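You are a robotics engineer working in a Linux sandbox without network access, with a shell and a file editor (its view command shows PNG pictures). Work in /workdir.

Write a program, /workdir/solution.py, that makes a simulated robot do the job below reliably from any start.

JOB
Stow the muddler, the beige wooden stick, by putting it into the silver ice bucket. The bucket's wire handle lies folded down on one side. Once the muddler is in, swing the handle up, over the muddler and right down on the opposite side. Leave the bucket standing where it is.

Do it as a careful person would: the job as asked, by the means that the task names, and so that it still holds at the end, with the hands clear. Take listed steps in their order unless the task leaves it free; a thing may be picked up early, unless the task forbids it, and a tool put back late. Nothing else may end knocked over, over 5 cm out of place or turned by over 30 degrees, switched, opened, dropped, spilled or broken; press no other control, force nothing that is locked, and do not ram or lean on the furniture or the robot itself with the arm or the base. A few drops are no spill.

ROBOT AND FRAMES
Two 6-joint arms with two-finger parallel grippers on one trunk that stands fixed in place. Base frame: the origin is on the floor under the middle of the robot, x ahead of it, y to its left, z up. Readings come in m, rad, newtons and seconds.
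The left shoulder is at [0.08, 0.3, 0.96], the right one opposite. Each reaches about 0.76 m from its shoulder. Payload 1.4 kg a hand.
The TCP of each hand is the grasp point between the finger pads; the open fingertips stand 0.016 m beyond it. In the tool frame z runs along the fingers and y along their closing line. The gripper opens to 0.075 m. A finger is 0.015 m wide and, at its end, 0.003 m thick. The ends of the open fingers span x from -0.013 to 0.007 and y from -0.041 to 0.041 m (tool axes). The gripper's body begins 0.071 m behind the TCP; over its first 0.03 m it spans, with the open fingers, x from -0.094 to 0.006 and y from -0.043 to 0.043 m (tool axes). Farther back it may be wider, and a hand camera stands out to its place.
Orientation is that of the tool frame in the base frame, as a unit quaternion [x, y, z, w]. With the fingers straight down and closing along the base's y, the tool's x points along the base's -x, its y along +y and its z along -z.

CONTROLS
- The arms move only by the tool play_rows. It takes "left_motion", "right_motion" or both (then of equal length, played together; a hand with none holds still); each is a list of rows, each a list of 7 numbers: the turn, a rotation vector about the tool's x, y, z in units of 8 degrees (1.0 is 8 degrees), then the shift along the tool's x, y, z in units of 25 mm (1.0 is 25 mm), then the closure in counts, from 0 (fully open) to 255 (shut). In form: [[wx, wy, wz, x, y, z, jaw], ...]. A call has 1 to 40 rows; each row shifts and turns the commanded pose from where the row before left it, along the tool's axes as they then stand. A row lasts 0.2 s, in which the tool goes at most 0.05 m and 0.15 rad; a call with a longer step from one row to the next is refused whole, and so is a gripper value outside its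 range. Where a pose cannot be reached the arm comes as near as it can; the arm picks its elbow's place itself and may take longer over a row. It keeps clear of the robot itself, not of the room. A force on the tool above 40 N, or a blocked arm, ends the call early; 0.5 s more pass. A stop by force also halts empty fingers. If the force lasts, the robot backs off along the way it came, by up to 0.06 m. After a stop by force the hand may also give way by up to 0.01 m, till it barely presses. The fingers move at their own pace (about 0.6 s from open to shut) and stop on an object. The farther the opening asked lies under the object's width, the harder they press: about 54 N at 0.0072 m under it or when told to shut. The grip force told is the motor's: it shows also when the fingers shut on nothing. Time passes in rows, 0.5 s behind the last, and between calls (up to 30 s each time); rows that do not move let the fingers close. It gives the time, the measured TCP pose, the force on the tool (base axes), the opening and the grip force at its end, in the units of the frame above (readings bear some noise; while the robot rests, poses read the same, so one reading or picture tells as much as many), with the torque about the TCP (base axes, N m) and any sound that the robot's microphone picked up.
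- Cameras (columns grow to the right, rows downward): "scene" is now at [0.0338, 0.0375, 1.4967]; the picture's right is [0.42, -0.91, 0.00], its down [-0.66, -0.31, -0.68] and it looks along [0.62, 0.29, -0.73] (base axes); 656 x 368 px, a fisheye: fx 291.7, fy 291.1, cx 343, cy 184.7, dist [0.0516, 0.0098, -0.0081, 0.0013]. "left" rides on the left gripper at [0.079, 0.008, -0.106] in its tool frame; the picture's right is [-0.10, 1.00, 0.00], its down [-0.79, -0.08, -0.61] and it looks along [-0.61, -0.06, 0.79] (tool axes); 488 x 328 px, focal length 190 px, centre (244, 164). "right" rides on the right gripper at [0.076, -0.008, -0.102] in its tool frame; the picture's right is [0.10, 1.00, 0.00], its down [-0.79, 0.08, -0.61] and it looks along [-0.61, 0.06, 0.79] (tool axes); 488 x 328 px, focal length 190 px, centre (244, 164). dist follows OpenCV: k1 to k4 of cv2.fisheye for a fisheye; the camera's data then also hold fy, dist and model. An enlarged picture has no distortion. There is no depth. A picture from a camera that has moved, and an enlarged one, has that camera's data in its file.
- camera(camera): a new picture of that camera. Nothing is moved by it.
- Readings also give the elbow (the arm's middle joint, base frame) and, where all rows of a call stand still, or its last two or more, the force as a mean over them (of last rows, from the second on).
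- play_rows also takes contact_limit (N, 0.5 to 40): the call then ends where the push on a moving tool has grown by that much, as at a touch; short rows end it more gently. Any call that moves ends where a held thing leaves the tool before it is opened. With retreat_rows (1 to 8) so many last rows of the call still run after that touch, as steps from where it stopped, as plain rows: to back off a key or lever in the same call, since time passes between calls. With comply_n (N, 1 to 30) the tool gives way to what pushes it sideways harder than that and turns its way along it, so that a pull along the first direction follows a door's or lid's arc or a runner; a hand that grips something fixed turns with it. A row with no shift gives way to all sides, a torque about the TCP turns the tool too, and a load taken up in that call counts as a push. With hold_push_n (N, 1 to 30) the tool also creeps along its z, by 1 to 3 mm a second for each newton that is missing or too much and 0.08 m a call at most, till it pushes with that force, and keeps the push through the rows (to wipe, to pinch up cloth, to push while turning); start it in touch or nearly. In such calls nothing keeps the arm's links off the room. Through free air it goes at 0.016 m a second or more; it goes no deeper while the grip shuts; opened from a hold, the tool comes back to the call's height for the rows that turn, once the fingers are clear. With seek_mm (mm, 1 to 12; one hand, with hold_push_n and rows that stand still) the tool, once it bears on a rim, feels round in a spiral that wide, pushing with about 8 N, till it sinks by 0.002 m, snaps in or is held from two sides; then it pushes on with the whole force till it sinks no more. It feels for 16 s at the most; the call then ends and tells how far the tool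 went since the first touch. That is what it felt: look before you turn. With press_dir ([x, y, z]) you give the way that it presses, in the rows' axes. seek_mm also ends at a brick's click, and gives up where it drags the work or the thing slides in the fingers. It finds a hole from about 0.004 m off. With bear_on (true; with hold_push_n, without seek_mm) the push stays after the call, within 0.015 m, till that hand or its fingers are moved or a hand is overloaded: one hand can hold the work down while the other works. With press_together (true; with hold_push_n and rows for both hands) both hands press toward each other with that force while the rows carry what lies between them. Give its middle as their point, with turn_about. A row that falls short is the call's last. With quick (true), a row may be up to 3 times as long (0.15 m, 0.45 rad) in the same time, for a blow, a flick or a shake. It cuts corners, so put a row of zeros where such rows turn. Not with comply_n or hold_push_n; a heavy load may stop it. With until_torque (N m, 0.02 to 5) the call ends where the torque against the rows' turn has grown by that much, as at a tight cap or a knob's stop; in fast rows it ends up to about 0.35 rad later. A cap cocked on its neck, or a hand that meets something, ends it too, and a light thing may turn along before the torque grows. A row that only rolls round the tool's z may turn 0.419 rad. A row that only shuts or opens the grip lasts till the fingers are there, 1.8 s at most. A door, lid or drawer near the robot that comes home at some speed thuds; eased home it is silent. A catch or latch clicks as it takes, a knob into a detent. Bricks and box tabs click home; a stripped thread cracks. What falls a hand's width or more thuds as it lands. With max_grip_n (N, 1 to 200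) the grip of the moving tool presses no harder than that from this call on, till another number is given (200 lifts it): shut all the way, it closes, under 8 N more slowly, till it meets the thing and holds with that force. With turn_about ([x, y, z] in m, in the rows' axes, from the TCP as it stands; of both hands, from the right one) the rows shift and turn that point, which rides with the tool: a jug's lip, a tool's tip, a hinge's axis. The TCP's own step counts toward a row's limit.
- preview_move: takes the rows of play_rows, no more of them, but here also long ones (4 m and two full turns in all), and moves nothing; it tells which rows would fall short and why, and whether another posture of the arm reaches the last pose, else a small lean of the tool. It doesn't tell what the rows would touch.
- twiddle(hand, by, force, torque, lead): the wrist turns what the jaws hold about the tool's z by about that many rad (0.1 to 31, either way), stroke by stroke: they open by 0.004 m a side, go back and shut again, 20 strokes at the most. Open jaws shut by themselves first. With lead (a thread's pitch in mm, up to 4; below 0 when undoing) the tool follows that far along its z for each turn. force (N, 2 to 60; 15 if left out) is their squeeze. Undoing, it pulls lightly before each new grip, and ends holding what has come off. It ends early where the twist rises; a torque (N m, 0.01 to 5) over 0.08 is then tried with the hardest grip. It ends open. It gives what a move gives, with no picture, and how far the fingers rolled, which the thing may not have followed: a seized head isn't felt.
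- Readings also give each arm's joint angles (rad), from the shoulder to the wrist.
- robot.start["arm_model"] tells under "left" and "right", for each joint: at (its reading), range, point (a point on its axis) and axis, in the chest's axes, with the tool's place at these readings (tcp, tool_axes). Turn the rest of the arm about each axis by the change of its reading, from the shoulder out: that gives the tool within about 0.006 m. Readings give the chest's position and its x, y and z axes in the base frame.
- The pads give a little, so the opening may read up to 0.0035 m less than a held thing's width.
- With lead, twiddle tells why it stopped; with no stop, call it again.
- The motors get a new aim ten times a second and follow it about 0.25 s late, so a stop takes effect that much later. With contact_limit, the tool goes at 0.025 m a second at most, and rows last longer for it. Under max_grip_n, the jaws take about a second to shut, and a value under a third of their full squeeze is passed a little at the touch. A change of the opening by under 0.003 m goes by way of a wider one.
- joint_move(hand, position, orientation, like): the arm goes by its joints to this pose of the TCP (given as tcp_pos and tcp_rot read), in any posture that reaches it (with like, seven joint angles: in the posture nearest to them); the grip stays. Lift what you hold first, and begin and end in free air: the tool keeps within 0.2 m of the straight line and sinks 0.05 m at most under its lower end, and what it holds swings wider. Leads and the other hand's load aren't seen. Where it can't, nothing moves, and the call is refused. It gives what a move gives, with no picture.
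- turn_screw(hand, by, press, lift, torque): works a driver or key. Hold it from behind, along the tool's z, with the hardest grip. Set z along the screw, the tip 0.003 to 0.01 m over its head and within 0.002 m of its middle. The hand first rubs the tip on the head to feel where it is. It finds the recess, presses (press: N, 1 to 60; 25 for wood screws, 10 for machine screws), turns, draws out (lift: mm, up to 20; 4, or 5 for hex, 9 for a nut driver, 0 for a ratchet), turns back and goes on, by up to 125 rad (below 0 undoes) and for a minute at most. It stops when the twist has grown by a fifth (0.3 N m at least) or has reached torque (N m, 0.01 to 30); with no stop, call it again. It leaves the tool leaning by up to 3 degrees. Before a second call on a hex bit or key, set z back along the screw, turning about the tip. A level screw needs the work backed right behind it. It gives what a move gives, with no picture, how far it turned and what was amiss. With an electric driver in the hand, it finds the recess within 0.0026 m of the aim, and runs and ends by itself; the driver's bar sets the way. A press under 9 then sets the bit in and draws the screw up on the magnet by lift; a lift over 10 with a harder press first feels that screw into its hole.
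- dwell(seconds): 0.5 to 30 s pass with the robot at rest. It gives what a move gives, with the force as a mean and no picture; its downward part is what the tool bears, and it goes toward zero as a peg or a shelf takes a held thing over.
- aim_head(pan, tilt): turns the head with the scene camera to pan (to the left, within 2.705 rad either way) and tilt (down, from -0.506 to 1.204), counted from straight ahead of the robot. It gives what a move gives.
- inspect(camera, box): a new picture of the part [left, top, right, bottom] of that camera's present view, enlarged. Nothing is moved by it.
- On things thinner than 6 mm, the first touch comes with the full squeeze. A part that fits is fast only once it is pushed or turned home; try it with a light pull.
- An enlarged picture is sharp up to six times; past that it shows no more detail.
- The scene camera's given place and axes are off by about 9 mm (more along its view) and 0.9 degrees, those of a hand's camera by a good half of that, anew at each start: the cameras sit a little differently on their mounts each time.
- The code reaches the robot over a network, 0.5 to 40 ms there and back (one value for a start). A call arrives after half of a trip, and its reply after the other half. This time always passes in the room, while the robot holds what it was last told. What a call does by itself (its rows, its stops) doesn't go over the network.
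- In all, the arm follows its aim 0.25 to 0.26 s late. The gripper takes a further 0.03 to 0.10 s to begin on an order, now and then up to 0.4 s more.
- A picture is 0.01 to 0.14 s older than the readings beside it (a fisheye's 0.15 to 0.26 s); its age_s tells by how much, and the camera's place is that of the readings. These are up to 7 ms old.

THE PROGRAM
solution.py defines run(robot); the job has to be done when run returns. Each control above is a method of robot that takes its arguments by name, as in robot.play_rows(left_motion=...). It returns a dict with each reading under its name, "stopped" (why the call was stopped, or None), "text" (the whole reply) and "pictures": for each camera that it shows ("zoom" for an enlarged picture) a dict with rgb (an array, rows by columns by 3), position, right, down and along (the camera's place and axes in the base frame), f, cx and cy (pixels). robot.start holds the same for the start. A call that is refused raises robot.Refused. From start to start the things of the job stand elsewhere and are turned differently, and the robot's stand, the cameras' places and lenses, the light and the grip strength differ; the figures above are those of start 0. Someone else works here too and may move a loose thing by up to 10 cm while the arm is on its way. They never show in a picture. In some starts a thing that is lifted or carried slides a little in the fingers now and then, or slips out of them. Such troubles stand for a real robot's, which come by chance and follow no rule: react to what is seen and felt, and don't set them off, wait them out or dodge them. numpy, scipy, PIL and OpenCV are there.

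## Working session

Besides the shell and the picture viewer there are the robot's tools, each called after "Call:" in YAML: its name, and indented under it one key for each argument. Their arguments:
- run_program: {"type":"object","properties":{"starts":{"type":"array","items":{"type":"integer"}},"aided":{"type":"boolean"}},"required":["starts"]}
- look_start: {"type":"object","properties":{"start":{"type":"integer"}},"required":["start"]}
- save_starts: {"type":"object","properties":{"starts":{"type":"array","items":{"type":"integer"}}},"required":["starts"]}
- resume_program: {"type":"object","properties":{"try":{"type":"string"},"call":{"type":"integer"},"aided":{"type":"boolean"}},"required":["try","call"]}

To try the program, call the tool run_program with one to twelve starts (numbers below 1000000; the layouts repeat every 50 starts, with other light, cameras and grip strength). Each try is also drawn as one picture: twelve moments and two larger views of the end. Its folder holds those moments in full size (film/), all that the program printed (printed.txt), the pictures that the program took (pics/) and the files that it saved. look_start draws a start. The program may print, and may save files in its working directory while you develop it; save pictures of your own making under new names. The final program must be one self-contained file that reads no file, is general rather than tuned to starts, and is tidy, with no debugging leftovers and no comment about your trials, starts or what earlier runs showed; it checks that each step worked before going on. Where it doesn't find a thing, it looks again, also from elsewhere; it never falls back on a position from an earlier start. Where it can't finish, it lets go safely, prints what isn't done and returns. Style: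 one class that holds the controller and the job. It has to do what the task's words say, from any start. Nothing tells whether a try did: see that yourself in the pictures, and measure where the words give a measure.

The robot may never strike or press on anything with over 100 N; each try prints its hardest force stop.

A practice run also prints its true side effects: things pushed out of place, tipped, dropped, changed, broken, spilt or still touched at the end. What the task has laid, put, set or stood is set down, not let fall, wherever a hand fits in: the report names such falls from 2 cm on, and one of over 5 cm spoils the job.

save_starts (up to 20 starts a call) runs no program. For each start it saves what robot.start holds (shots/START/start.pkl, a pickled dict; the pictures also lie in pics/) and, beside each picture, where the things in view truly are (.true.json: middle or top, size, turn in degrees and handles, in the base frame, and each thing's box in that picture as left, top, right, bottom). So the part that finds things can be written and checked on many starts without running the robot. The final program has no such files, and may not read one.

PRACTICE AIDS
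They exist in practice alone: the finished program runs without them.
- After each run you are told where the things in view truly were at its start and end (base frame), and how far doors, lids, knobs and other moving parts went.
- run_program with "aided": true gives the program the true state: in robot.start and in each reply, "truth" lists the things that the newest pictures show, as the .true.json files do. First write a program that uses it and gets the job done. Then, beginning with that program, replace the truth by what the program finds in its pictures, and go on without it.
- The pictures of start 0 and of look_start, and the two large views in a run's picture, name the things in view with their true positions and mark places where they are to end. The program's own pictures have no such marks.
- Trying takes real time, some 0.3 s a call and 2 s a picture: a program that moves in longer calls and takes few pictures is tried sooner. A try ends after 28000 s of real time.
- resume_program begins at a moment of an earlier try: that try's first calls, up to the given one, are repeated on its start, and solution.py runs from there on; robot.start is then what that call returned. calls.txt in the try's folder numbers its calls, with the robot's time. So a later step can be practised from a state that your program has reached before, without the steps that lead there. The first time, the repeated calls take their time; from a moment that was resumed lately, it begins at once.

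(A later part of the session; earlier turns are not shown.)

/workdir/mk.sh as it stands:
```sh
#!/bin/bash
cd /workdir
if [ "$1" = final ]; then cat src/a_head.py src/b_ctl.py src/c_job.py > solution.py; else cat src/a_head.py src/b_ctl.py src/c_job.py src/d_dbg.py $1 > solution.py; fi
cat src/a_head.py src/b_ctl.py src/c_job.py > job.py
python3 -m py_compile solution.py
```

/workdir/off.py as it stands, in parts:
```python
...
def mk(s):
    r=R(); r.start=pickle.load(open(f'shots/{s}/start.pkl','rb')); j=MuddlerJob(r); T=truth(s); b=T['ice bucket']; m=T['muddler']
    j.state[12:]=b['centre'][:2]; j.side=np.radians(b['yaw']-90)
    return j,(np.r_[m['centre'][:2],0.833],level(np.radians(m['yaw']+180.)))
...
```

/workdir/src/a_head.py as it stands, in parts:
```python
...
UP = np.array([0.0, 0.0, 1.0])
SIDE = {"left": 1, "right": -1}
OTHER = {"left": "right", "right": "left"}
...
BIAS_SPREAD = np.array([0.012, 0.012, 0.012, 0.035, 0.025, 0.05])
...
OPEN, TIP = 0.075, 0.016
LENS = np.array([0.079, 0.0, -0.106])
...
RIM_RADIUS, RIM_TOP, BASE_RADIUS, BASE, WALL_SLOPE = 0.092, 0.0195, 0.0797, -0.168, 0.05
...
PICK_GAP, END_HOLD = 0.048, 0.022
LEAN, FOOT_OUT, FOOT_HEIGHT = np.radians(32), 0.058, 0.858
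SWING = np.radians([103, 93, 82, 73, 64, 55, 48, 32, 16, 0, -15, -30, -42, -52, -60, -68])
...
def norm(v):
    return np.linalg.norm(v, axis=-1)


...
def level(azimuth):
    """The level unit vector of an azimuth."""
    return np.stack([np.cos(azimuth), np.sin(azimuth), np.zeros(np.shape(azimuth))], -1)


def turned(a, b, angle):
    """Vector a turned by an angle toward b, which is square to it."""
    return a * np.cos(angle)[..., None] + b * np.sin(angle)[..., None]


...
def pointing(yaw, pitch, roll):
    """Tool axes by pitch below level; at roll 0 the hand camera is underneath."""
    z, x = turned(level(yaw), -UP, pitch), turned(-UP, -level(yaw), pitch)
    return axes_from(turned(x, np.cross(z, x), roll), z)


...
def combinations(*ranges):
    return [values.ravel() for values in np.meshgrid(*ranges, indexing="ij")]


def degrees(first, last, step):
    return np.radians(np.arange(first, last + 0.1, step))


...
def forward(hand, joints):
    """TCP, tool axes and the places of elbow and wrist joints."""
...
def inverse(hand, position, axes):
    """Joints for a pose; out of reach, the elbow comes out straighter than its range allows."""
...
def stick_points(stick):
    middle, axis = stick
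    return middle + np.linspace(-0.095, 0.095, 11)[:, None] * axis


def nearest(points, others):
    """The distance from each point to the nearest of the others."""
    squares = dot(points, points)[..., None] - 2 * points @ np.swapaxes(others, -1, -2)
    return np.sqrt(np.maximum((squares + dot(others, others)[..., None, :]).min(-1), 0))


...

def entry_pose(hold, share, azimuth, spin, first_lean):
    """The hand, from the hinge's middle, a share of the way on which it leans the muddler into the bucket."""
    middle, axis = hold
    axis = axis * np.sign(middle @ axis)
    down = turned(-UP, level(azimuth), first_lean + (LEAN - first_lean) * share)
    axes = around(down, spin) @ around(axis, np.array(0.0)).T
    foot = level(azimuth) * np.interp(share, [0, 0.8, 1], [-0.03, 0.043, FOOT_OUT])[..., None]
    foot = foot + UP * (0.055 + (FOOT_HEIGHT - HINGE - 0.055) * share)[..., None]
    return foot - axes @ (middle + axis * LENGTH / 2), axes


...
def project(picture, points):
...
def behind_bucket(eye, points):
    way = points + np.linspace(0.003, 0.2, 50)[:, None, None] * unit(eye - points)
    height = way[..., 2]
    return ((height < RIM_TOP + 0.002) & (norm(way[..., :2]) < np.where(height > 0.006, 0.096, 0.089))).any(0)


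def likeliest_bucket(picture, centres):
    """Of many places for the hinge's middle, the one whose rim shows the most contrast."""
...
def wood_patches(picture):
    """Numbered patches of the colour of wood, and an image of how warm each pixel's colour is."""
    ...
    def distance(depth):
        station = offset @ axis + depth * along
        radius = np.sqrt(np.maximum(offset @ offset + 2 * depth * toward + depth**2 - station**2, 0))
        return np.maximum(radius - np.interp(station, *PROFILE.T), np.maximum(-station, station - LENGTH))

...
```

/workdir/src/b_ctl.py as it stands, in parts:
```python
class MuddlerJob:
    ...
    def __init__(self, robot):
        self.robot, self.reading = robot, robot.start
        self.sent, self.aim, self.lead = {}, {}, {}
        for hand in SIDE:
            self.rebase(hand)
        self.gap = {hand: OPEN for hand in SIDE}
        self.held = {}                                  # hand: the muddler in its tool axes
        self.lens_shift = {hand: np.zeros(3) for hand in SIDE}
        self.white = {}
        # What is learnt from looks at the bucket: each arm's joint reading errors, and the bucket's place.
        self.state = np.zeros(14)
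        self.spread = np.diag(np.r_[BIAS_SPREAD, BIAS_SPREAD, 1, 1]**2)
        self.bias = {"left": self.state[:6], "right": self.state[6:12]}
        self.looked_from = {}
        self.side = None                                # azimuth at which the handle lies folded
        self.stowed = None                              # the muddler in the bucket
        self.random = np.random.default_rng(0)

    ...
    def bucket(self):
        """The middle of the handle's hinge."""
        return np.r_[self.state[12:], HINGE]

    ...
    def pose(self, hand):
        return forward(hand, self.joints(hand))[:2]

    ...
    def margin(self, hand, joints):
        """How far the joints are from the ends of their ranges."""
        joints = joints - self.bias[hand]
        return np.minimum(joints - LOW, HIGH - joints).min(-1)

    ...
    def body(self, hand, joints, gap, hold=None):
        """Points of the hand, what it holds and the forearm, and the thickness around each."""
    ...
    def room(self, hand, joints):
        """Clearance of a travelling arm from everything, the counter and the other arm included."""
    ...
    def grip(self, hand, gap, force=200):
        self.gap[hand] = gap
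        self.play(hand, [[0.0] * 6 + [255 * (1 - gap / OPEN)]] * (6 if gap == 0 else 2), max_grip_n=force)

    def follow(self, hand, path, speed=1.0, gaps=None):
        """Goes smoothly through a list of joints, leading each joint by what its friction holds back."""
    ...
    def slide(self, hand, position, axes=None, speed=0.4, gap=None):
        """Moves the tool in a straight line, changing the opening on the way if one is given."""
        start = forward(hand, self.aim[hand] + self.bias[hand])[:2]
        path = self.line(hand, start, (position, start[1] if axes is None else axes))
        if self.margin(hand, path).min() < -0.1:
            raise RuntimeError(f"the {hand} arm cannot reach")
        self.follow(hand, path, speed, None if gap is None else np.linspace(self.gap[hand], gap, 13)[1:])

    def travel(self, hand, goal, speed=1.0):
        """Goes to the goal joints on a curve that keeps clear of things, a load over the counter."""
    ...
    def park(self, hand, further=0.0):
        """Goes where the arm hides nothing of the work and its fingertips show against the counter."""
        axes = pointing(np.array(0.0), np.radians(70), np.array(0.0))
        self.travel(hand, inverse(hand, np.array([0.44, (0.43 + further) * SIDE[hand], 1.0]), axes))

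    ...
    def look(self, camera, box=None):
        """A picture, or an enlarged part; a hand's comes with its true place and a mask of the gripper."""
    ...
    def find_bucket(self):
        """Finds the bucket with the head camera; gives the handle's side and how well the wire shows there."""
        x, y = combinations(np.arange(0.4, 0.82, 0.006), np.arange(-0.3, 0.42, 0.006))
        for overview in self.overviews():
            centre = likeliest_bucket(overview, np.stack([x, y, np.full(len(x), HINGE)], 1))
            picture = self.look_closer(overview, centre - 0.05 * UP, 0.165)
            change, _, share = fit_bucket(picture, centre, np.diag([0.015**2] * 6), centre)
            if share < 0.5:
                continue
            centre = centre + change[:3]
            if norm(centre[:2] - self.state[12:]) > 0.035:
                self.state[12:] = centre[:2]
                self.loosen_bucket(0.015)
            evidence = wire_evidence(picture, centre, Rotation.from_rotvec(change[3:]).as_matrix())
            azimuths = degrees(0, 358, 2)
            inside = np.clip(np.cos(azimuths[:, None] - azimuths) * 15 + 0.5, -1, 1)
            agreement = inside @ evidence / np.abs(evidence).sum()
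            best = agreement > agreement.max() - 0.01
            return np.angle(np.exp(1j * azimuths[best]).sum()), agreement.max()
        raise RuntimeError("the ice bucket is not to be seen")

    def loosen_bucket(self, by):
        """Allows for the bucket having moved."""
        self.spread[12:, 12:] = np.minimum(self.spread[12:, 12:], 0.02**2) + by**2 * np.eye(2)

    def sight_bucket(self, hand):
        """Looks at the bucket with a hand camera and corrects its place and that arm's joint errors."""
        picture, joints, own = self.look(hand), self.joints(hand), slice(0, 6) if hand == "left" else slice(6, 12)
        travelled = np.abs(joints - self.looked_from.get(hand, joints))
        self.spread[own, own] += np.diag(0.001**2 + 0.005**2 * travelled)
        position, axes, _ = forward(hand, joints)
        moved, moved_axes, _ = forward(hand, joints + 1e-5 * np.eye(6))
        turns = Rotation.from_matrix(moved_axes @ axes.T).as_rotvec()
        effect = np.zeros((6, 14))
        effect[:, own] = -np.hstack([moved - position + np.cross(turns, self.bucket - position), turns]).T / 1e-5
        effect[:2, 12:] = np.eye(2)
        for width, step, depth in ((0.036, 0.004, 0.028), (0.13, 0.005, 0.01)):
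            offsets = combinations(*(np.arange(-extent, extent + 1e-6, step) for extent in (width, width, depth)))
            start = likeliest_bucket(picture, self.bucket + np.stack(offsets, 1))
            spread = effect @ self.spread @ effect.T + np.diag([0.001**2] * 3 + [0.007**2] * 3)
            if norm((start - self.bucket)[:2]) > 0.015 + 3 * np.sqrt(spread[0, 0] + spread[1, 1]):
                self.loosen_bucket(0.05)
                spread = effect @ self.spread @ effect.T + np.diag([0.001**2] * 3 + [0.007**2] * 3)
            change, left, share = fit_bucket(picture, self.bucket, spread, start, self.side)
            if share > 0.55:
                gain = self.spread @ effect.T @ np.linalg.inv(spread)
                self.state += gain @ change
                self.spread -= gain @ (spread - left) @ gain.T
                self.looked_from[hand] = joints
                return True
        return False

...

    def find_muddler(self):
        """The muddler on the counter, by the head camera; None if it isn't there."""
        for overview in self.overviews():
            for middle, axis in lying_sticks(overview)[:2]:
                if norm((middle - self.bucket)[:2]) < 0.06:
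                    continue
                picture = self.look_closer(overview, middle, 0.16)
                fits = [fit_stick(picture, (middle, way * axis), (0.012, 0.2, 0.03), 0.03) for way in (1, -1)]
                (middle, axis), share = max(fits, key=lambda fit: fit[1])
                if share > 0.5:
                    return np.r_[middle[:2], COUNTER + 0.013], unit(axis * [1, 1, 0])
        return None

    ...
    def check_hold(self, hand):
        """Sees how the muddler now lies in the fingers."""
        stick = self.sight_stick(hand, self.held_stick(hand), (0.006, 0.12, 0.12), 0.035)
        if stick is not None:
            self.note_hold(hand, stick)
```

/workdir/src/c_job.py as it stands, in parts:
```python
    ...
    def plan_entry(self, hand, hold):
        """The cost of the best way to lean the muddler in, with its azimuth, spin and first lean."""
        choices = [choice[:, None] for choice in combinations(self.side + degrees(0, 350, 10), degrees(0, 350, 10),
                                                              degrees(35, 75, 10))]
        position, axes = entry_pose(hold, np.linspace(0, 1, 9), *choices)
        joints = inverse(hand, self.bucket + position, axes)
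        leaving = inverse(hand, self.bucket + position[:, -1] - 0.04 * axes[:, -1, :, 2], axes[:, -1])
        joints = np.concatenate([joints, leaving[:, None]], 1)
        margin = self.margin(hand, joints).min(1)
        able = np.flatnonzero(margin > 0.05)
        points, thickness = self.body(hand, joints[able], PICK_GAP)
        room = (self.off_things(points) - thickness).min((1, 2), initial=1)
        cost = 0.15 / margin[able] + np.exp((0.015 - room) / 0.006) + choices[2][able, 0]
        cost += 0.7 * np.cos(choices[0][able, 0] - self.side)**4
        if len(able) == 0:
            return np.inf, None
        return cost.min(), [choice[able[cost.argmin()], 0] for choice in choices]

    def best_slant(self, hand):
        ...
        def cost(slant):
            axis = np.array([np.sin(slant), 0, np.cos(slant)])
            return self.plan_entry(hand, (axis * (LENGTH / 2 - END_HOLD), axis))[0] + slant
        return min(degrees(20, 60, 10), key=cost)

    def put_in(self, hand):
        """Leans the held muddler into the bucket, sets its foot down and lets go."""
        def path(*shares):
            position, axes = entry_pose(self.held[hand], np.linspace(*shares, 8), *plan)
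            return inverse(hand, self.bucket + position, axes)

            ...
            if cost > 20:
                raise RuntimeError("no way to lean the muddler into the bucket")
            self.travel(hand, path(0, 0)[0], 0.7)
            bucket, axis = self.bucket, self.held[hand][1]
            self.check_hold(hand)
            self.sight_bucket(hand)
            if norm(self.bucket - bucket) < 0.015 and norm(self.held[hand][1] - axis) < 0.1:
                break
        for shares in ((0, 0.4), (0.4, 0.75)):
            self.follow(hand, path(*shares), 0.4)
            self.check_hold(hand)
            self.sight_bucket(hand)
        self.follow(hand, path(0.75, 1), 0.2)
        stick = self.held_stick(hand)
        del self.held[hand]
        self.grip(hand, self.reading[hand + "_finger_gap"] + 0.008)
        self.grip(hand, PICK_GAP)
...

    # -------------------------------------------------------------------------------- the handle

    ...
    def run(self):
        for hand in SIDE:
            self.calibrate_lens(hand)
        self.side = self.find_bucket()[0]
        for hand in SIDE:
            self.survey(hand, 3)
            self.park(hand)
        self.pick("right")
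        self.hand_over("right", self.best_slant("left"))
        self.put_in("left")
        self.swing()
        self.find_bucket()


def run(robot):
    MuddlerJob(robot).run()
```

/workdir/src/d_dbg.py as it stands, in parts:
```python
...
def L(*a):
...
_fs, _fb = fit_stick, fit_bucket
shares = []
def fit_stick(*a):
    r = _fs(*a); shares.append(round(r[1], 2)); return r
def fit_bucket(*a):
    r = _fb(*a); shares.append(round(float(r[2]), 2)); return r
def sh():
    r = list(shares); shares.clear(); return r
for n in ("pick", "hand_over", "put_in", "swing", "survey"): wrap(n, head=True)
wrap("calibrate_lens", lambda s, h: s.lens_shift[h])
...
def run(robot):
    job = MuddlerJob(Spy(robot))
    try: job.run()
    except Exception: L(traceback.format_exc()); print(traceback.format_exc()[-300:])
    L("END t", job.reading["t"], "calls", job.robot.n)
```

View /workdir/o.png

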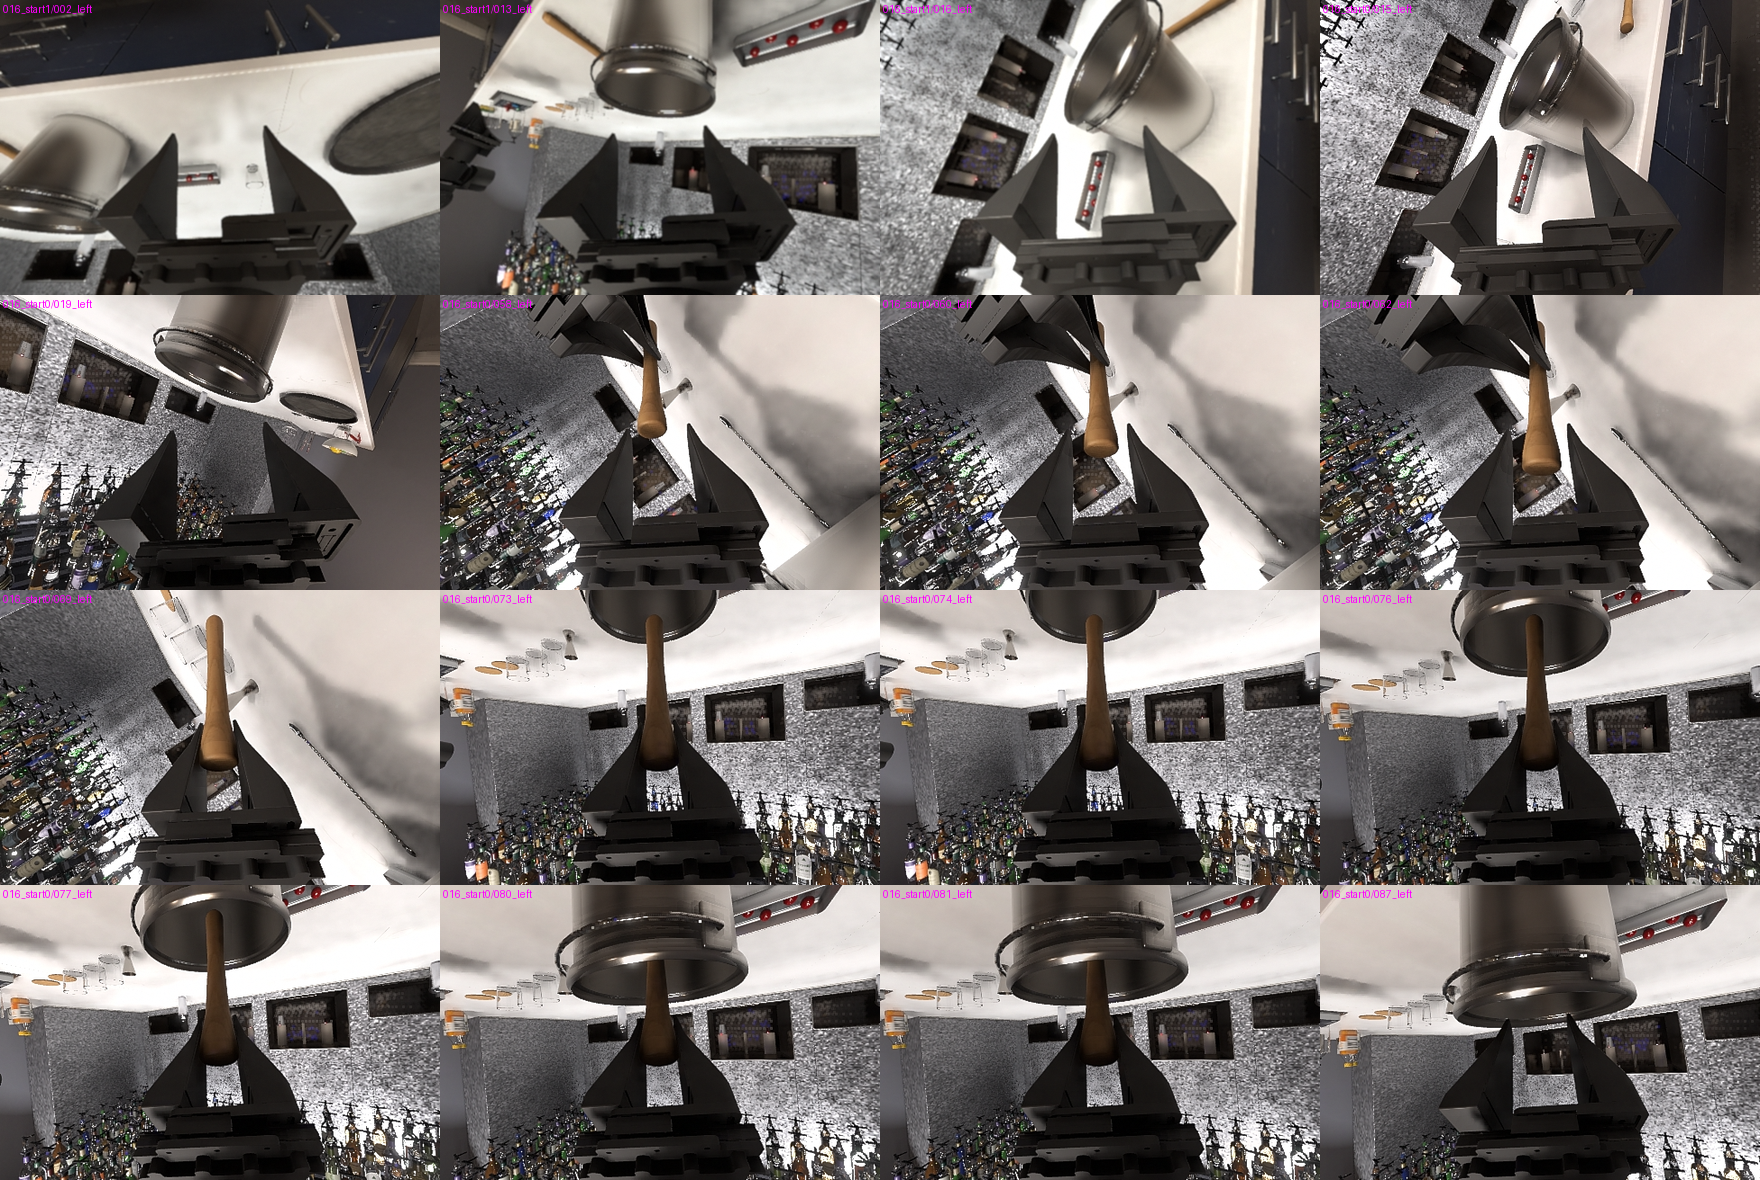

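View /workdir/runs/016_start0/film.png

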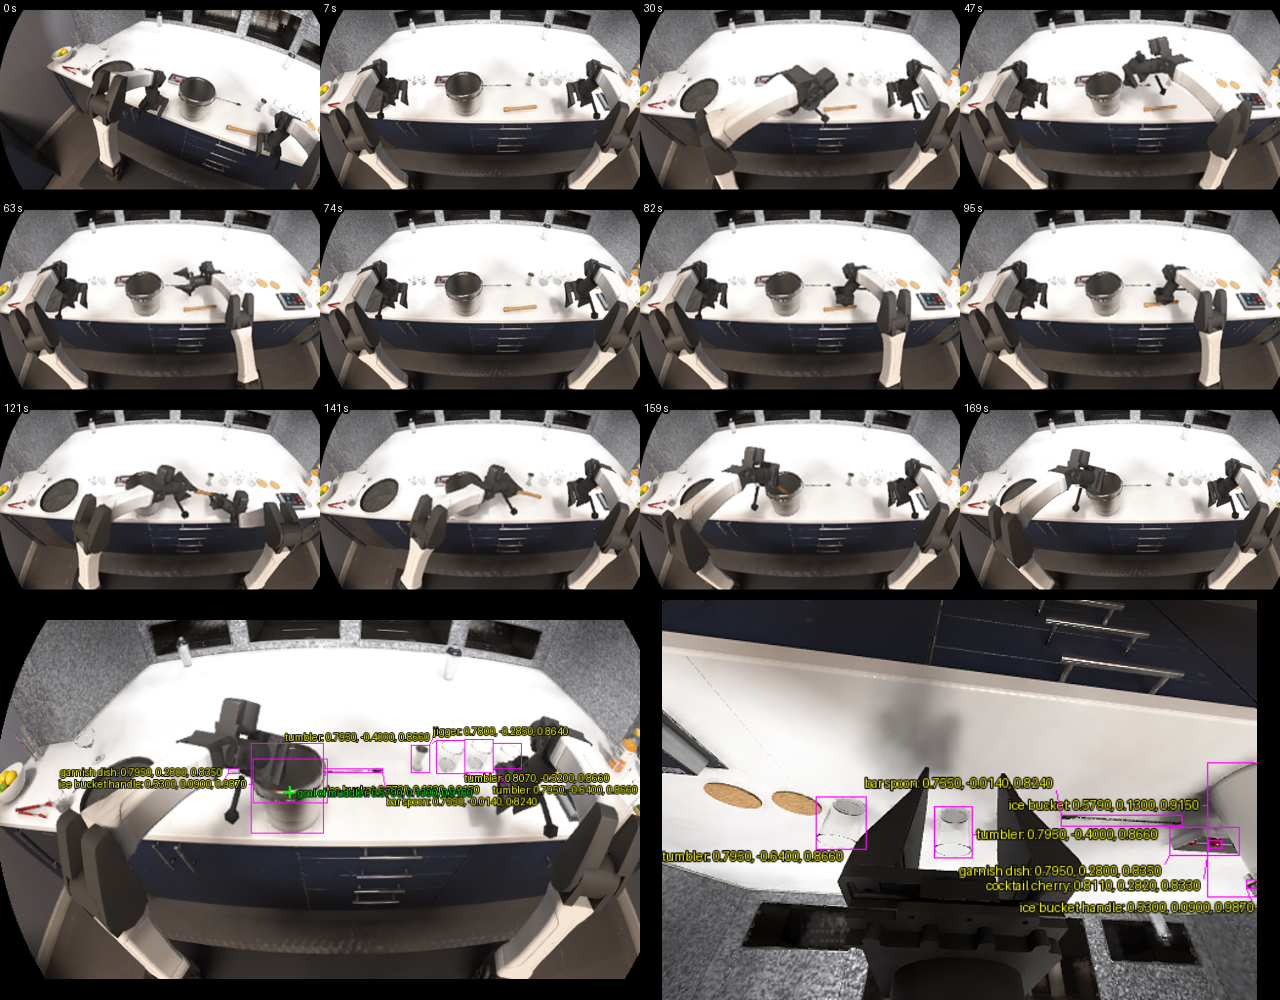

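```bash
cd /workdir && python3 - <<'EOF'
s=open('src/b_ctl.py').read()
old=s[s.index('        for width, step, depth in ((0.036'):s.index('    def find_muddler')]
new='''        for width, needed in ((0, 0.6), (0.03, 0.7), (0.12, 0.85)):
            offsets = combinations(*(np.arange(-extent, extent + 1e-6, 0.005) for extent in (width, width, min(width, 0.02))))
            start = likeliest_bucket(picture, self.bucket + np.stack(offsets, 1))
            prior = self.spread.copy()
            if norm((start - self.bucket)[:2]) > 0.01 + 3 * np.sqrt(np.trace(effect[:2] @ prior @ effect[:2].T)):
                prior[12:, 12:] += 0.05**2 * np.eye(2)
                needed = 0.85
            spread = effect @ prior @ effect.T + np.diag([0.001**2] * 3 + [0.007**2] * 3)
            change, left, share = fit_bucket(picture, self.bucket, spread, start, self.side)
            if share > needed:
                gain = prior @ effect.T @ np.linalg.inv(spread)
                self.state += gain @ change
                self.spread = prior - gain @ (spread - left) @ gain.T
                self.looked_from[hand] = joints
                return True
        return False

    def viewpoints(self, hand):
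        """Postures in which the hand camera looks down at the bucket's opening."""
        *turns, distance = combinations(degrees(-90, 90, 10), degrees(10, 70, 10), degrees(-180, 170, 10), [0.2, 0.25, 0.3])
        axes = pointing(*turns)
        sight = axes @ [-0.26, 0, 0.97]
        joints = inverse(hand, self.bucket - axes @ LENS - sight * distance[:, None], axes)
        joints = joints[(self.margin(hand, joints) > 0.12) & (sight[:, 2] < -0.45)]
        return joints[self.room(hand, joints) > 0.03]

    def survey(self, hand, looks):
        """Looks at the bucket in postures that differ as much as they can."""
        done = [self.joints(hand)]
        for _ in range(looks + 2):
            joints = self.viewpoints(hand)
            apart = nearest(joints, np.array(done))
            done.append(joints[apart.argmin() if len(done) == 1 else apart.argmax()])
            self.travel(hand, done[-1])
            looks -= self.sight_bucket(hand)
            if looks == 0:
                return
        raise RuntimeError(f"the {hand} hand's camera does not find the bucket")

'''
s=s.replace(old,new)
old=s[s.index('    def loosen_bucket'):s.index('    def sight_bucket')]
s=s.replace(old,'')
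s=s.replace('''                self.state[12:] = centre[:2]
                self.loosen_bucket(0.015)
''','''                self.state[12:] = centre[:2]
                self.spread[12:] = self.spread[:, 12:] = 0
                self.spread[12:, 12:] = 0.012**2 * np.eye(2)
''')
s=s.replace("np.r_[BIAS_SPREAD, BIAS_SPREAD, 1, 1]**2","np.r_[BIAS_SPREAD, BIAS_SPREAD, 0, 0]**2")
open('src/b_ctl.py','w').write(s)

s=open('src/c_job.py').read()
old=s[s.index('        for shares in ((0, 0.4), (0.4, 0.75)):'):s.index('    # -------------------------------------------------------------------------------- the handle')]
new='''        self.follow(hand, path(0, 0.35), 0.4)
        self.check_hold(hand)
        self.sight_bucket(hand)
        self.follow(hand, path(0.35, 0.8), 0.3)
        self.sight_bucket(hand)
        self.follow(hand, path(0.8, 1), 0.15)
        del self.held[hand]
        self.grip(hand, self.reading[hand + "_finger_gap"] + 0.006)
        self.grip(hand, PICK_GAP)
        position, axes = self.pose(hand)
        self.slide(hand, position - 0.04 * axes[:, 2])
        return plan[0]

    def look_inside(self, azimuth):
        """Looks into the bucket for the muddler, which leans away from the azimuth of its foot."""
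        axis = turned(UP, -level(azimuth), np.radians(42))
        guess = np.r_[self.bucket[:2], 0.91], axis
        views = []
        for hand in SIDE:
            joints = self.viewpoints(hand)
            position, axes, _ = forward(hand, joints)
            for goal, eye in list(zip(joints, position + axes @ LENS))[::3]:
                shown = ~behind_bucket(eye - self.bucket, stick_points(guess) - self.bucket)
                views.append((-shown.sum() + 0.7 * norm(goal - self.joints(hand)), hand, goal))
        for _ in range(3):
            _, hand, goal = min(views, key=lambda view: view[0])
            views = [view for view in views if view[1] != hand or norm(view[2] - goal) > 1]
            self.park(OTHER[hand])
            self.grip(hand, OPEN)
            self.travel(hand, goal)
            self.sight_bucket(hand)
            picture = self.look(hand)
            opening = np.zeros(picture["gripper"].shape, np.uint8)
            rim = project(picture, self.bucket + RIM_TOP * UP + 0.082 * level(degrees(0, 350, 10)))
            cv2.fillConvexPoly(opening, cv2.convexHull(np.round(rim).astype(np.int32)), 1)
            wood = (wood_patches(picture)[0] > 0) & (opening > 0) & ~picture["gripper"]
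            if wood.sum() > 80:
                return True
        return False

'''
s=s.replace(old,new)
s=s.replace('''        self.put_in("left")
''','''        if not self.look_inside(self.put_in("left")):
            raise RuntimeError("the muddler is not seen in the bucket")
''')
s=s.replace('''combinations(self.side + degrees(0, 350, 10), degrees(0, 350, 10),
                                                              degrees(35, 75, 10))]''','''combinations(self.side + degrees(0, 300, 60), degrees(0, 355, 5),
                                                              degrees(35, 75, 10))]''')
s=s.replace('''        cost += 0.7 * np.cos(choices[0][able, 0] - self.side)**4
''','')
open('src/c_job.py','w').write(s)
s=open('src/a_head.py').read()
s=s.replace("np.radians(32), 0.058, 0.858","np.radians(30), 0.058, 0.842")
open('src/a_head.py','w').write(s)

s=open('src/d_dbg.py').read()
s=s.replace('''def fit_stick(*a):
    r = _fs(*a); shares.append(round(r[1], 2)); return r
def fit_bucket(*a):
    r = _fb(*a); shares.append(round(float(r[2]), 2)); return r''','''records, JOB = [], []
def rec(kind, a, r):
    p = dict(a[0]); rgb = p.pop("rgb")
    if not (records and records[-1]["n"] == JOB[0].robot.n): png = cv2.imencode(".png", np.ascontiguousarray(rgb))[1]
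    else: png = records[-1]["png"]
    if "gripper" in p: p["gripper"] = np.packbits(p["gripper"])
    j = JOB[0]
    records.append(dict(kind=kind, n=j.robot.n, pic=p, png=png, args=a[1:], out=r, truth=dict(j.robot.truth), state=j.state.copy(), lens=dict(j.lens_shift), reading={k: v for k, v in j.reading.items() if k not in ("pictures", "truth", "arm_model")}))
def fit_stick(*a):
    r = _fs(*a); shares.append(round(r[1], 2)); rec("stick", a, r); return r
def fit_bucket(*a):
    r = _fb(*a); shares.append(round(float(r[2]), 2)); rec("bucket", a, r); return r''')
s=s.replace('''    try: job.run()''','''    JOB.append(job)
    try: job.run()''')
s=s.replace('''    L("END t"''','''    pickle.dump(records, open("rec.pkl", "wb"))
    L("END t"''')
s=s.replace('"swing", "survey"','"swing", "survey", "look_inside"')
s=s.replace("print(traceback.format_exc()[-300:])","print(traceback.format_exc().split(chr(10))[-2])")
open('src/d_dbg.py','w').write(s)
EOF
./mk.sh; cat > t.py <<'EOF'
from off import *
for s in range(40):
  j,_=mk(s)
  out=[]
  for sl in degrees(10,60,10):
    a=np.array([np.sin(sl),0,np.cos(sl)]); c,p=j.plan_entry('left',(a*0.08,a)); out.append('%.1f'%min(c,99)+(str(((np.degrees(p)+180)%360-180).round().astype(int)) if p else ''))
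  print(s,j.bucket[:2],[len(j.viewpoints(h)) for h in SIDE],*out)
EOF
python3 t.py
```

```text
0 [0.579 0.13 ] [646, 219] 3.0[-20   0  35] 5.4[-20   0  35] 16.7[ 40 130  65] 12.1[ 40 125  55] 10.2[ 40 130  55] 9.6[ 40 135  55]
1 [0.605 0.106] [576, 227] 2.7[ 3  0 45] 4.9[-57   0  45] 8.7[ 3  0 35] 12.3[ -57 -120   45] 23.5[-57   0  35] 29.2[ -57 -100   35]
2 [0.495 0.022] [469, 424] 2.9[-42   0  35] 31.7[-42 -95  35] 27.8[-102 -110   75] 19.7[-102 -110   65] 17.4[-102 -125   55] 16.8[-102 -130   55]
3 [0.585 0.082] [574, 290] 3.8[-61   0  55] 4.8[-1  0 35] 9.0[-61   0  45] 11.2[ -61 -125   45] 17.4[ -61 -125   45] 29.2[ -61 -100   35]
4 [0.57  0.088] [590, 284] 2.9[-60   0  55] 4.6[ 0  0 35] 9.0[-60   0  45] 10.4[ -60 -125   45] 15.9[ -60 -125   45] 29.2[ -60 -100   35]
5 [0.572 0.001] [422, 419] 3.4[-57   0  45] 4.6[-57   0  45] 8.8[-57   0  35] 16.4[  3 115  45] 23.4[-57   0  35] 29.3[  3 100  35]
6 [0.578 0.186] [681, 133] 2.9[-11   0  35] 22.7[ -71 -125   75] 16.5[ -71 -130   65] 11.8[ -71 -125   55] 9.8[ -71 -135   55] 7.9[ -71 -140   55]
7 [ 0.579 -0.057] [334, 543] 99.0 6.1[-66   0  45] 8.9[-66   0  45] 19.4[-66 -10  35] 23.4[-66   0  35] 29.4[ -66 -100   45]
8 [0.606 0.161] [651, 139] 2.7[10  0 45] 4.7[-50   0  45] 8.7[10  0 35] 10.6[ -50 -125   45] 23.5[-50   0  35] 29.2[ -50 -100   35]
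9 [0.584 0.076] [566, 306] 53.5[-15 -35  45] 4.5[-15   0  35] 13.1[-75  -5  55] 11.8[ -75 -125   55] 10.9[ -75 -130   55] 17.2[ -75 -130   55]
10 [0.581 0.099] [620, 265] 99.0[-14 -25  45] 4.5[-14   0  35] 12.7[ -74 -125   55] 11.4[ -74 -130   55] 10.1[ -74 -130   55] 16.7[ -74 -130   55]
11 [0.588 0.141] [651, 188] 99.0[-6  0 45] 4.5[-6  0 35] 11.2[-66   0  55] 11.2[ -66 -130   55] 10.2[ -66 -130   55] 16.9[ -66 -130   55]
12 [0.613 0.081] [510, 267] 2.8[-10   0  45] 4.7[-10   0  35] 8.7[-10   0  35] 13.1[ -70 -120   55] 23.9[-70   0  35] 29.3[ -70 -100   45]
13 [0.615 0.057] [465, 300] 2.9[-20   0  45] 4.7[-20   0  35] 8.7[-20   0  35] 19.9[ -80 -110   65] 25.2[ 40 120  65] 29.4[ -80 -100   45]
14 [0.615 0.03 ] [428, 338] 99.0 5.5[-15   0  35] 8.7[-15   0  35] 19.3[-15  10  35] 24.0[-75   0  35] 29.3[ -75 -100   45]
15 [0.607 0.146] [628, 165] 2.6[-35   0  45] 4.7[-35   0  35] 8.6[-35   0  35] 12.0[ 25 125  55] 16.1[ 25 125  55] 29.2[ 25 100  35]
16 [0.591 0.211] [708, 85] 2.7[18  0 45] 4.7[-42   0  45] 8.7[18  0 35] 10.2[ -42 -125   45] 16.3[ -42 -125   45] 29.2[ -42 -100   35]
17 [0.617 0.126] [561, 178] 2.9[11  0 45] 4.6[11  0 45] 8.8[11  0 35] 16.1[ -49 -115   45] 23.4[-49   0  35] 29.3[ -49 -100   35]
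18 [0.606 0.082] [529, 273] 2.7[-4  0 45] 4.8[-4  0 35] 8.7[-4  0 35] 12.6[ -64 -120   55] 23.7[-64   0  35] 29.3[ -64 -100   35]
19 [0.579 0.211] [700, 96] 3.3[32  0 55] 4.6[-28   0  35] 9.1[32  0 45] 10.2[ 32 125  45] 10.6[ 32 130  45] 17.9[ 32 130  45]
20 [0.602 0.144] [640, 176] 3.3[ 5  0 45] 4.7[ 5  0 35] 8.7[ 5  0 35] 11.0[ -55 -125   45] 16.0[ -55 -125   55] 29.2[ -55 -100   35]
21 [0.563 0.196] [676, 136] 3.0[-44   0  45] 4.7[-44   0  45] 8.8[-44   0  35] 10.1[ -44 -125   45] 15.8[ -44 -125   45] 29.2[ -44 -100   35]
22 [ 0.606 -0.015] [366, 416] 99.0 5.0[-56   0  45] 8.8[-56   0  45] 19.3[-56 -10  35] 23.4[-56   0  35] 29.4[  4 100  45]
23 [0.616 0.048] [455, 311] 3.2[-19   0  45] 4.8[-19   0  35] 8.7[-19   0  35] 19.3[-19  10  35] 25.5[ -79 -120   55] 29.4[ -79 -100   45]
24 [0.568 0.146] [649, 203] 2.9[-17   0  35] 23.1[ 43 125  75] 16.9[ 43 130  65] 12.0[ 43 125  55] 10.2[ 43 130  55] 9.5[ 43 135  55]
25 [0.639 0.148] [526, 110] 99.0 4.7[-44   0  45] 8.9[-44   0  45] 19.3[-44 -10  35] 23.4[-44   0  35] 29.3[ 16 100  45]
26 [0.635 0.019] [381, 315] 99.0 11.4[ 3 10 45] 8.9[ 3  0 45] 19.4[ 3 10 35] 23.4[ 3  0 35] 29.6[ -57 -100   45]
27 [0.622 0.015] [397, 351] 99.0 4.7[-30   0  45] 8.7[-30   0  35] 19.3[-30 -10  35] 23.3[-30   0  35] 29.4[ 30 100  45]
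28 [0.607 0.062] [479, 302] 3.8[ 2  0 45] 4.8[-58   0  45] 8.8[ 2  0 35] 16.6[ -58 -115   45] 23.5[-58   0  35] 29.3[ -58 -100   45]
29 [0.593 0.101] [591, 252] 26.3[-19 -40  45] 4.5[-19   0  35] 17.8[ -79 -115   65] 16.3[ -79 -115   55] 15.7[ -79 -125   55] 16.9[ -79 -130   55]
30 [0.622 0.208] [642, 56] 2.6[ 6  0 45] 4.6[ 6  0 35] 8.6[ 6  0 35] 11.9[ -54 -125   55] 15.7[ -54 -125   55] 29.2[ -54 -100   35]
31 [0.652 0.087] [435, 177] 99.0 4.7[-28   0  45] 8.7[-28   0  35] 19.3[-28 -10  35] 23.3[-28   0  35] 29.4[ 32 100  45]
32 [0.599 0.17 ] [668, 136] 5.5[-26 -10  45] 4.5[-26   0  35] 10.4[34  0 45] 11.3[ 34 130  55] 10.3[ 34 130  55] 17.2[ 34 130  55]
33 [0.574 0.167] [661, 167] 4.2[-31   0  35] 4.5[-31   0  35] 9.1[29  0 45] 10.3[ 29 125  45] 10.9[ 29 130  45] 17.4[ 29 130  55]
34 [0.64  0.205] [584, 48] 2.8[12  0 45] 4.6[12  0 45] 8.7[12  0 35] 13.1[ -48 -120   55] 23.6[-48   0  35] 29.3[ -48 -100   35]
35 [0.626 0.175] [603, 89] 2.9[-42   0  45] 4.6[-42   0  45] 8.8[-42   0  35] 14.3[ 18 120  45] 23.4[-42   0  35] 29.3[ 18 100  35]
36 [0.598 0.142] [654, 186] 4.1[-58   0  55] 4.6[ 2  0 35] 9.1[-58   0  45] 11.4[ -58 -125   45] 15.7[ -58 -125   55] 29.2[ -58 -100   35]
37 [0.574 0.076] [586, 296] 5.9[-66  -5  55] 4.6[-6  0 35] 9.1[-66   0  45] 11.7[ -66 -125   55] 15.6[ -66 -125   55] 29.2[ -66 -100   35]
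38 [0.596 0.124] [621, 205] 4.6[-59   0  55] 4.6[ 1  0 35] 9.0[-59   0  45] 11.5[ -59 -125   45] 15.8[ -59 -125   55] 29.2[ -59 -100   35]
39 [0.555 0.083] [572, 291] 2.8[-60   0  55] 4.8[-60   0  45] 8.9[-60   0  35] 10.2[ -60 -125   45] 15.8[ -60 -125   45] 29.2[ -60 -100   35]
```

```bash
cd /workdir && python3 - <<'EOF'
s=open('src/a_head.py').read()
s=s.replace("LEAN, FOOT_OUT, FOOT_HEIGHT = np.radians(30), 0.058, 0.842","FOOT_OUT, FOOT_HEIGHT = 0.058, 0.842")
s=s.replace("def entry_pose(hold, share, azimuth, spin, first_lean):","def entry_pose(hold, share, azimuth, spin, first_lean, last_lean):")
s=s.replace("first_lean + (LEAN - first_lean) * share","first_lean + (last_lean - first_lean) * share")
open('src/a_head.py','w').write(s)
s=open('src/c_job.py').read()
s=s.replace('''degrees(35, 75, 10))]''','''degrees(35, 75, 10), degrees(22, 36, 2))]''')
s=s.replace("+ choices[2][able, 0]","+ choices[2][able, 0] - 4 * choices[3][able, 0]")
s=s.replace('''        able = np.flatnonzero(margin > 0.05)
        points, thickness = self.body(hand, joints[able], PICK_GAP)''','''        able = np.flatnonzero(margin > 0.04)
        points, thickness = self.body(hand, joints[able, -4:], PICK_GAP)''')
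s=s.replace('''axis))[0] + slant
        return min(degrees(20, 60, 10), key=cost)''','''axis))[0]
        slants = degrees(5, 40, 5)
        costs = np.array([cost(slant) for slant in slants])
        return slants[1 + np.argmin(costs[:-2] + costs[1:-1] + costs[2:])]''')
open('src/c_job.py','w').write(s)
EOF
./mk.sh; cat > t.py <<'EOF'
from off import *
for s in (0,2,6,7,9,10,11,14,24,26,29,31,34):
  j,_=mk(s)
  out=[]
  for sl in degrees(5,30,5):
    a=np.array([np.sin(sl),0,np.cos(sl)]); c,p=j.plan_entry('left',(a*0.08,a)); out.append('%.1f'%min(c,99)+(str(((np.degrees(p)+180)%360-180).round().astype(int)) if p else ''))
  print(s,j.bucket[:2],*out)
EOF
time python3 t.py
```

```text
0 [0.579 0.13 ] -0.5[-20   0  45  28] -0.6[-20   0  45  26] -0.6[-20   0  35  24] -0.6[-20   0  35  24] -0.6[-20   0  35  22] -0.5[-20   0  35  22]
2 [0.495 0.022] -0.5[-42   0  45  26] -0.6[-42   0  45  26] -0.6[-42   0  45  24] -0.6[-42   0  35  24] -0.6[-42   0  35  22] -0.5[-42   0  35  22]
6 [0.578 0.186] -0.5[-11   0  45  28] -0.6[-11   0  45  26] -0.6[-11   0  35  24] -0.6[-11   0  35  24] -0.6[-11   0  35  22] -0.5[-11   0  35  22]
7 [ 0.579 -0.057] 20.8[ -6 130  65  36] 20.0[ -6 -20  65  36] 7.7[-6  0 45 32] 3.1[-6  0 45 30] 1.4[-6  0 45 28] 0.6[-6  0 45 24]
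9 [0.584 0.076] 0.1[-15   0  45  30] -0.3[-15   0  45  28] -0.5[-15   0  45  26] -0.6[-15   0  35  24] -0.6[-15   0  35  22] -0.5[-15   0  35  22]
10 [0.581 0.099] -0.3[-14   0  45  28] -0.5[-14   0  45  26] -0.5[-14   0  35  24] -0.6[-14   0  35  24] -0.6[-14   0  35  22] -0.5[-14   0  35  22]
11 [0.588 0.141] -0.4[-6  0 45 28] -0.5[-6  0 45 26] -0.5[-6  0 45 26] -0.6[-6  0 35 24] -0.6[-6  0 35 22] -0.5[-6  0 35 22]
14 [0.615 0.03 ] 8.3[-15   0  45  34] 3.7[-15   0  45  32] 0.7[-15   0  45  28] 0.0[-15   0  45  26] -0.3[-15   0  35  24] -0.3[-15   0  35  22]
24 [0.568 0.146] -0.5[-17   0  45  28] -0.6[-17   0  45  26] -0.6[-17   0  35  24] -0.6[-17   0  35  24] -0.6[-17   0  35  22] -0.5[-17   0  35  22]
26 [0.635 0.019] 23.3[  3 135  75  36] 99.0 18.9[ 3 20 65 36] 9.3[ 3 10 45 30] 2.1[ 3  0 45 28] 1.3[ 3  0 45 26]
29 [0.593 0.101] 0.1[-19   0  45  30] -0.3[-19   0  45  28] -0.5[-19   0  35  24] -0.6[-19   0  35  24] -0.6[-19   0  35  22] -0.5[-19   0  35  22]
31 [0.652 0.087] 20.6[-28  25  55  36] 4.4[-28   0  45  32] 1.7[-28   0  45  30] 0.5[-28   0  45  28] -0.0[-28   0  35  24] -0.2[-28   0  35  22]
34 [0.64  0.205] 2.2[12  0 45 32] 0.7[12  0 45 30] 0.0[12  0 45 28] -0.3[12  0 45 26] -0.4[12  0 35 22] -0.4[12  0 35 22]
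real	0m22.734s
user	0m17.473s
sys	0m5.444s
```

```bash
cd /workdir && sed -i 's/degrees(35, 75, 10), degrees(22, 36, 2))/degrees(35, 55, 10), degrees(22, 36, 2))/; s/slants = degrees(5, 40, 5)/slants = degrees(10, 40, 5)/' src/c_job.py && ./mk.sh
```

```text
(no output)
```

Call:
run_program:
  starts: [0,1]
  aided: true

```text
start 0: the program ran to its end; ended at 93 s after 38 calls; force stops 0; side effects: none; picture: runs/017_start0/film.png
truly, at the start (base frame, m): muddler middle [0.555, -0.191, 0.834], turned 97.0 degrees; ice bucket middle [0.579, 0.13, 0.915], turned -50.0 degrees; ice bucket handle middle [0.53, 0.09, 0.987], turned to 93.0 degrees (shut 93.0, open -93.0); jigger middle [0.78, -0.285, 0.864], turned -90.0 degrees; top tool unit drawer middle [0.73, -0.172, 0.692], slid to 0.0 (shut 0.0, open 0.475); garnish dish middle [0.795, 0.28, 0.835], turned -88.0 degrees; tumbler middle [0.795, -0.4, 0.866], turned -90.0 degrees; shot glass middle [0.785, 0.48, 0.85], turned -90.0 degrees; bar spoon middle [0.755, -0.014, 0.824], turned -88.0 degrees
truly, at the end (base frame, m): muddler middle [0.57, -0.19, 0.833], turned 99.0 degrees; ice bucket middle [0.579, 0.13, 0.915], turned -50.0 degrees; ice bucket handle middle [0.53, 0.09, 0.987], turned to 93.0 degrees (shut 93.0, open -93.0); jigger middle [0.78, -0.285, 0.864], turned -90.0 degrees; top tool unit drawer middle [0.73, -0.172, 0.692], slid to 0.0 (shut 0.0, open 0.475); bar spoon middle [0.755, -0.014, 0.824], turned -88.0 degrees; tumbler middle [0.795, -0.4, 0.866], turned -90.0 degrees; second tool unit drawer middle [0.73, -0.172, 0.557], slid to 0.0 (shut 0.0, open 0.475); shot glass middle [0.785, 0.48, 0.85], turned -90.0 degrees; tumbler middle [0.807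, -0.52, 0.866], turned -90.0 degrees; shot glass middle [0.785, 0.56, 0.85], turned -90.0 degrees; garnish dish middle [0.795, 0.28, 0.835], turned -88.0 degrees
truly, parts that move: ice bucket handle turns from 93 (shut) to -93 (open) degrees: 93 at the start, 93 to 93 on the way, 93 at the end; top tool unit drawer slides from 0 (shut) to 475 (open) mm: 0 at the start, 0 to 0 on the way, 0 at the end; second tool unit drawer slides from 0 (shut) to 475 (open) mm: 0 at the start, 0 to 0 on the way, 0 at the end
RuntimeError: the muddler slipped out of the fingers

start 1: the program ran to its end; ended at 196 s after 84 calls; force stops 0; side effects: none; picture: runs/017_start1/film.png
truly, at the start (base frame, m): muddler middle [0.594, -0.121, 0.834], turned -5.0 degrees; ice bucket middle [0.605, 0.106, 0.915], turned -87.0 degrees; ice bucket handle middle [0.541, 0.104, 0.987], turned to 93.0 degrees (shut 93.0, open -93.0); cocktail cherry middle [0.779, 0.316, 0.833], turned -40.0 degrees; jigger middle [0.78, -0.285, 0.864], turned -90.0 degrees; garnish dish middle [0.795, 0.28, 0.835], turned -88.0 degrees; top tool unit drawer middle [0.73, -0.172, 0.692], slid to 0.0 (shut 0.0, open 0.475); tumbler middle [0.795, -0.4, 0.866], turned -90.0 degrees; bar spoon middle [0.755, -0.072, 0.824], turned -88.0 degrees; cocktail cherry middle [0.811, 0.35, 0.833], turned -90.0 degrees; shot glass middle [0.785, 0.48, 0.85], turned -90.0 degrees
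truly, at the end (base frame, m): muddler middle [0.602, 0.102, 0.901], turned -170.0 degrees; ice bucket middle [0.605, 0.106, 0.915], turned -87.0 degrees; ice bucket handle middle [0.541, 0.104, 0.987], turned to 93.0 degrees (shut 93.0, open -93.0); tumbler middle [0.795, -0.4, 0.866], turned -90.0 degrees; cocktail cherry middle [0.779, 0.248, 0.833], turned 60.0 degrees; jigger middle [0.78, -0.285, 0.864], turned -90.0 degrees; tumbler middle [0.807, -0.52, 0.866], turned -90.0 degrees; cocktail cherry middle [0.779, 0.316, 0.833], turned -40.0 degrees; cocktail cherry middle [0.811, 0.214, 0.833], turned 110.0 degrees; garnish dish middle [0.795, 0.28, 0.835], turned -88.0 degrees; cocktail cherry middle [0.811, 0.282, 0.833], turned 10.0 degrees; tumbler middle [0.795, -0.64, 0.866], turned -90.0 degrees
truly, parts that move: ice bucket handle turns from 93 (shut) to -93 (open) degrees: 93 at the start, 93 to 93 on the way, 93 at the end; top tool unit drawer slides from 0 (shut) to 475 (open) mm: 0 at the start, 0 to 0 on the way, 0 at the end; second tool unit drawer slides from 0 (shut) to 475 (open) mm: 0 at the start, 0 to 0 on the way, 0 at the end; third tool unit drawer slides from 0 (shut) to 475 (open) mm: 0 at the start, 0 to 0 on the way, 0 at the end
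RuntimeError: the muddler is not seen in the bucket
```

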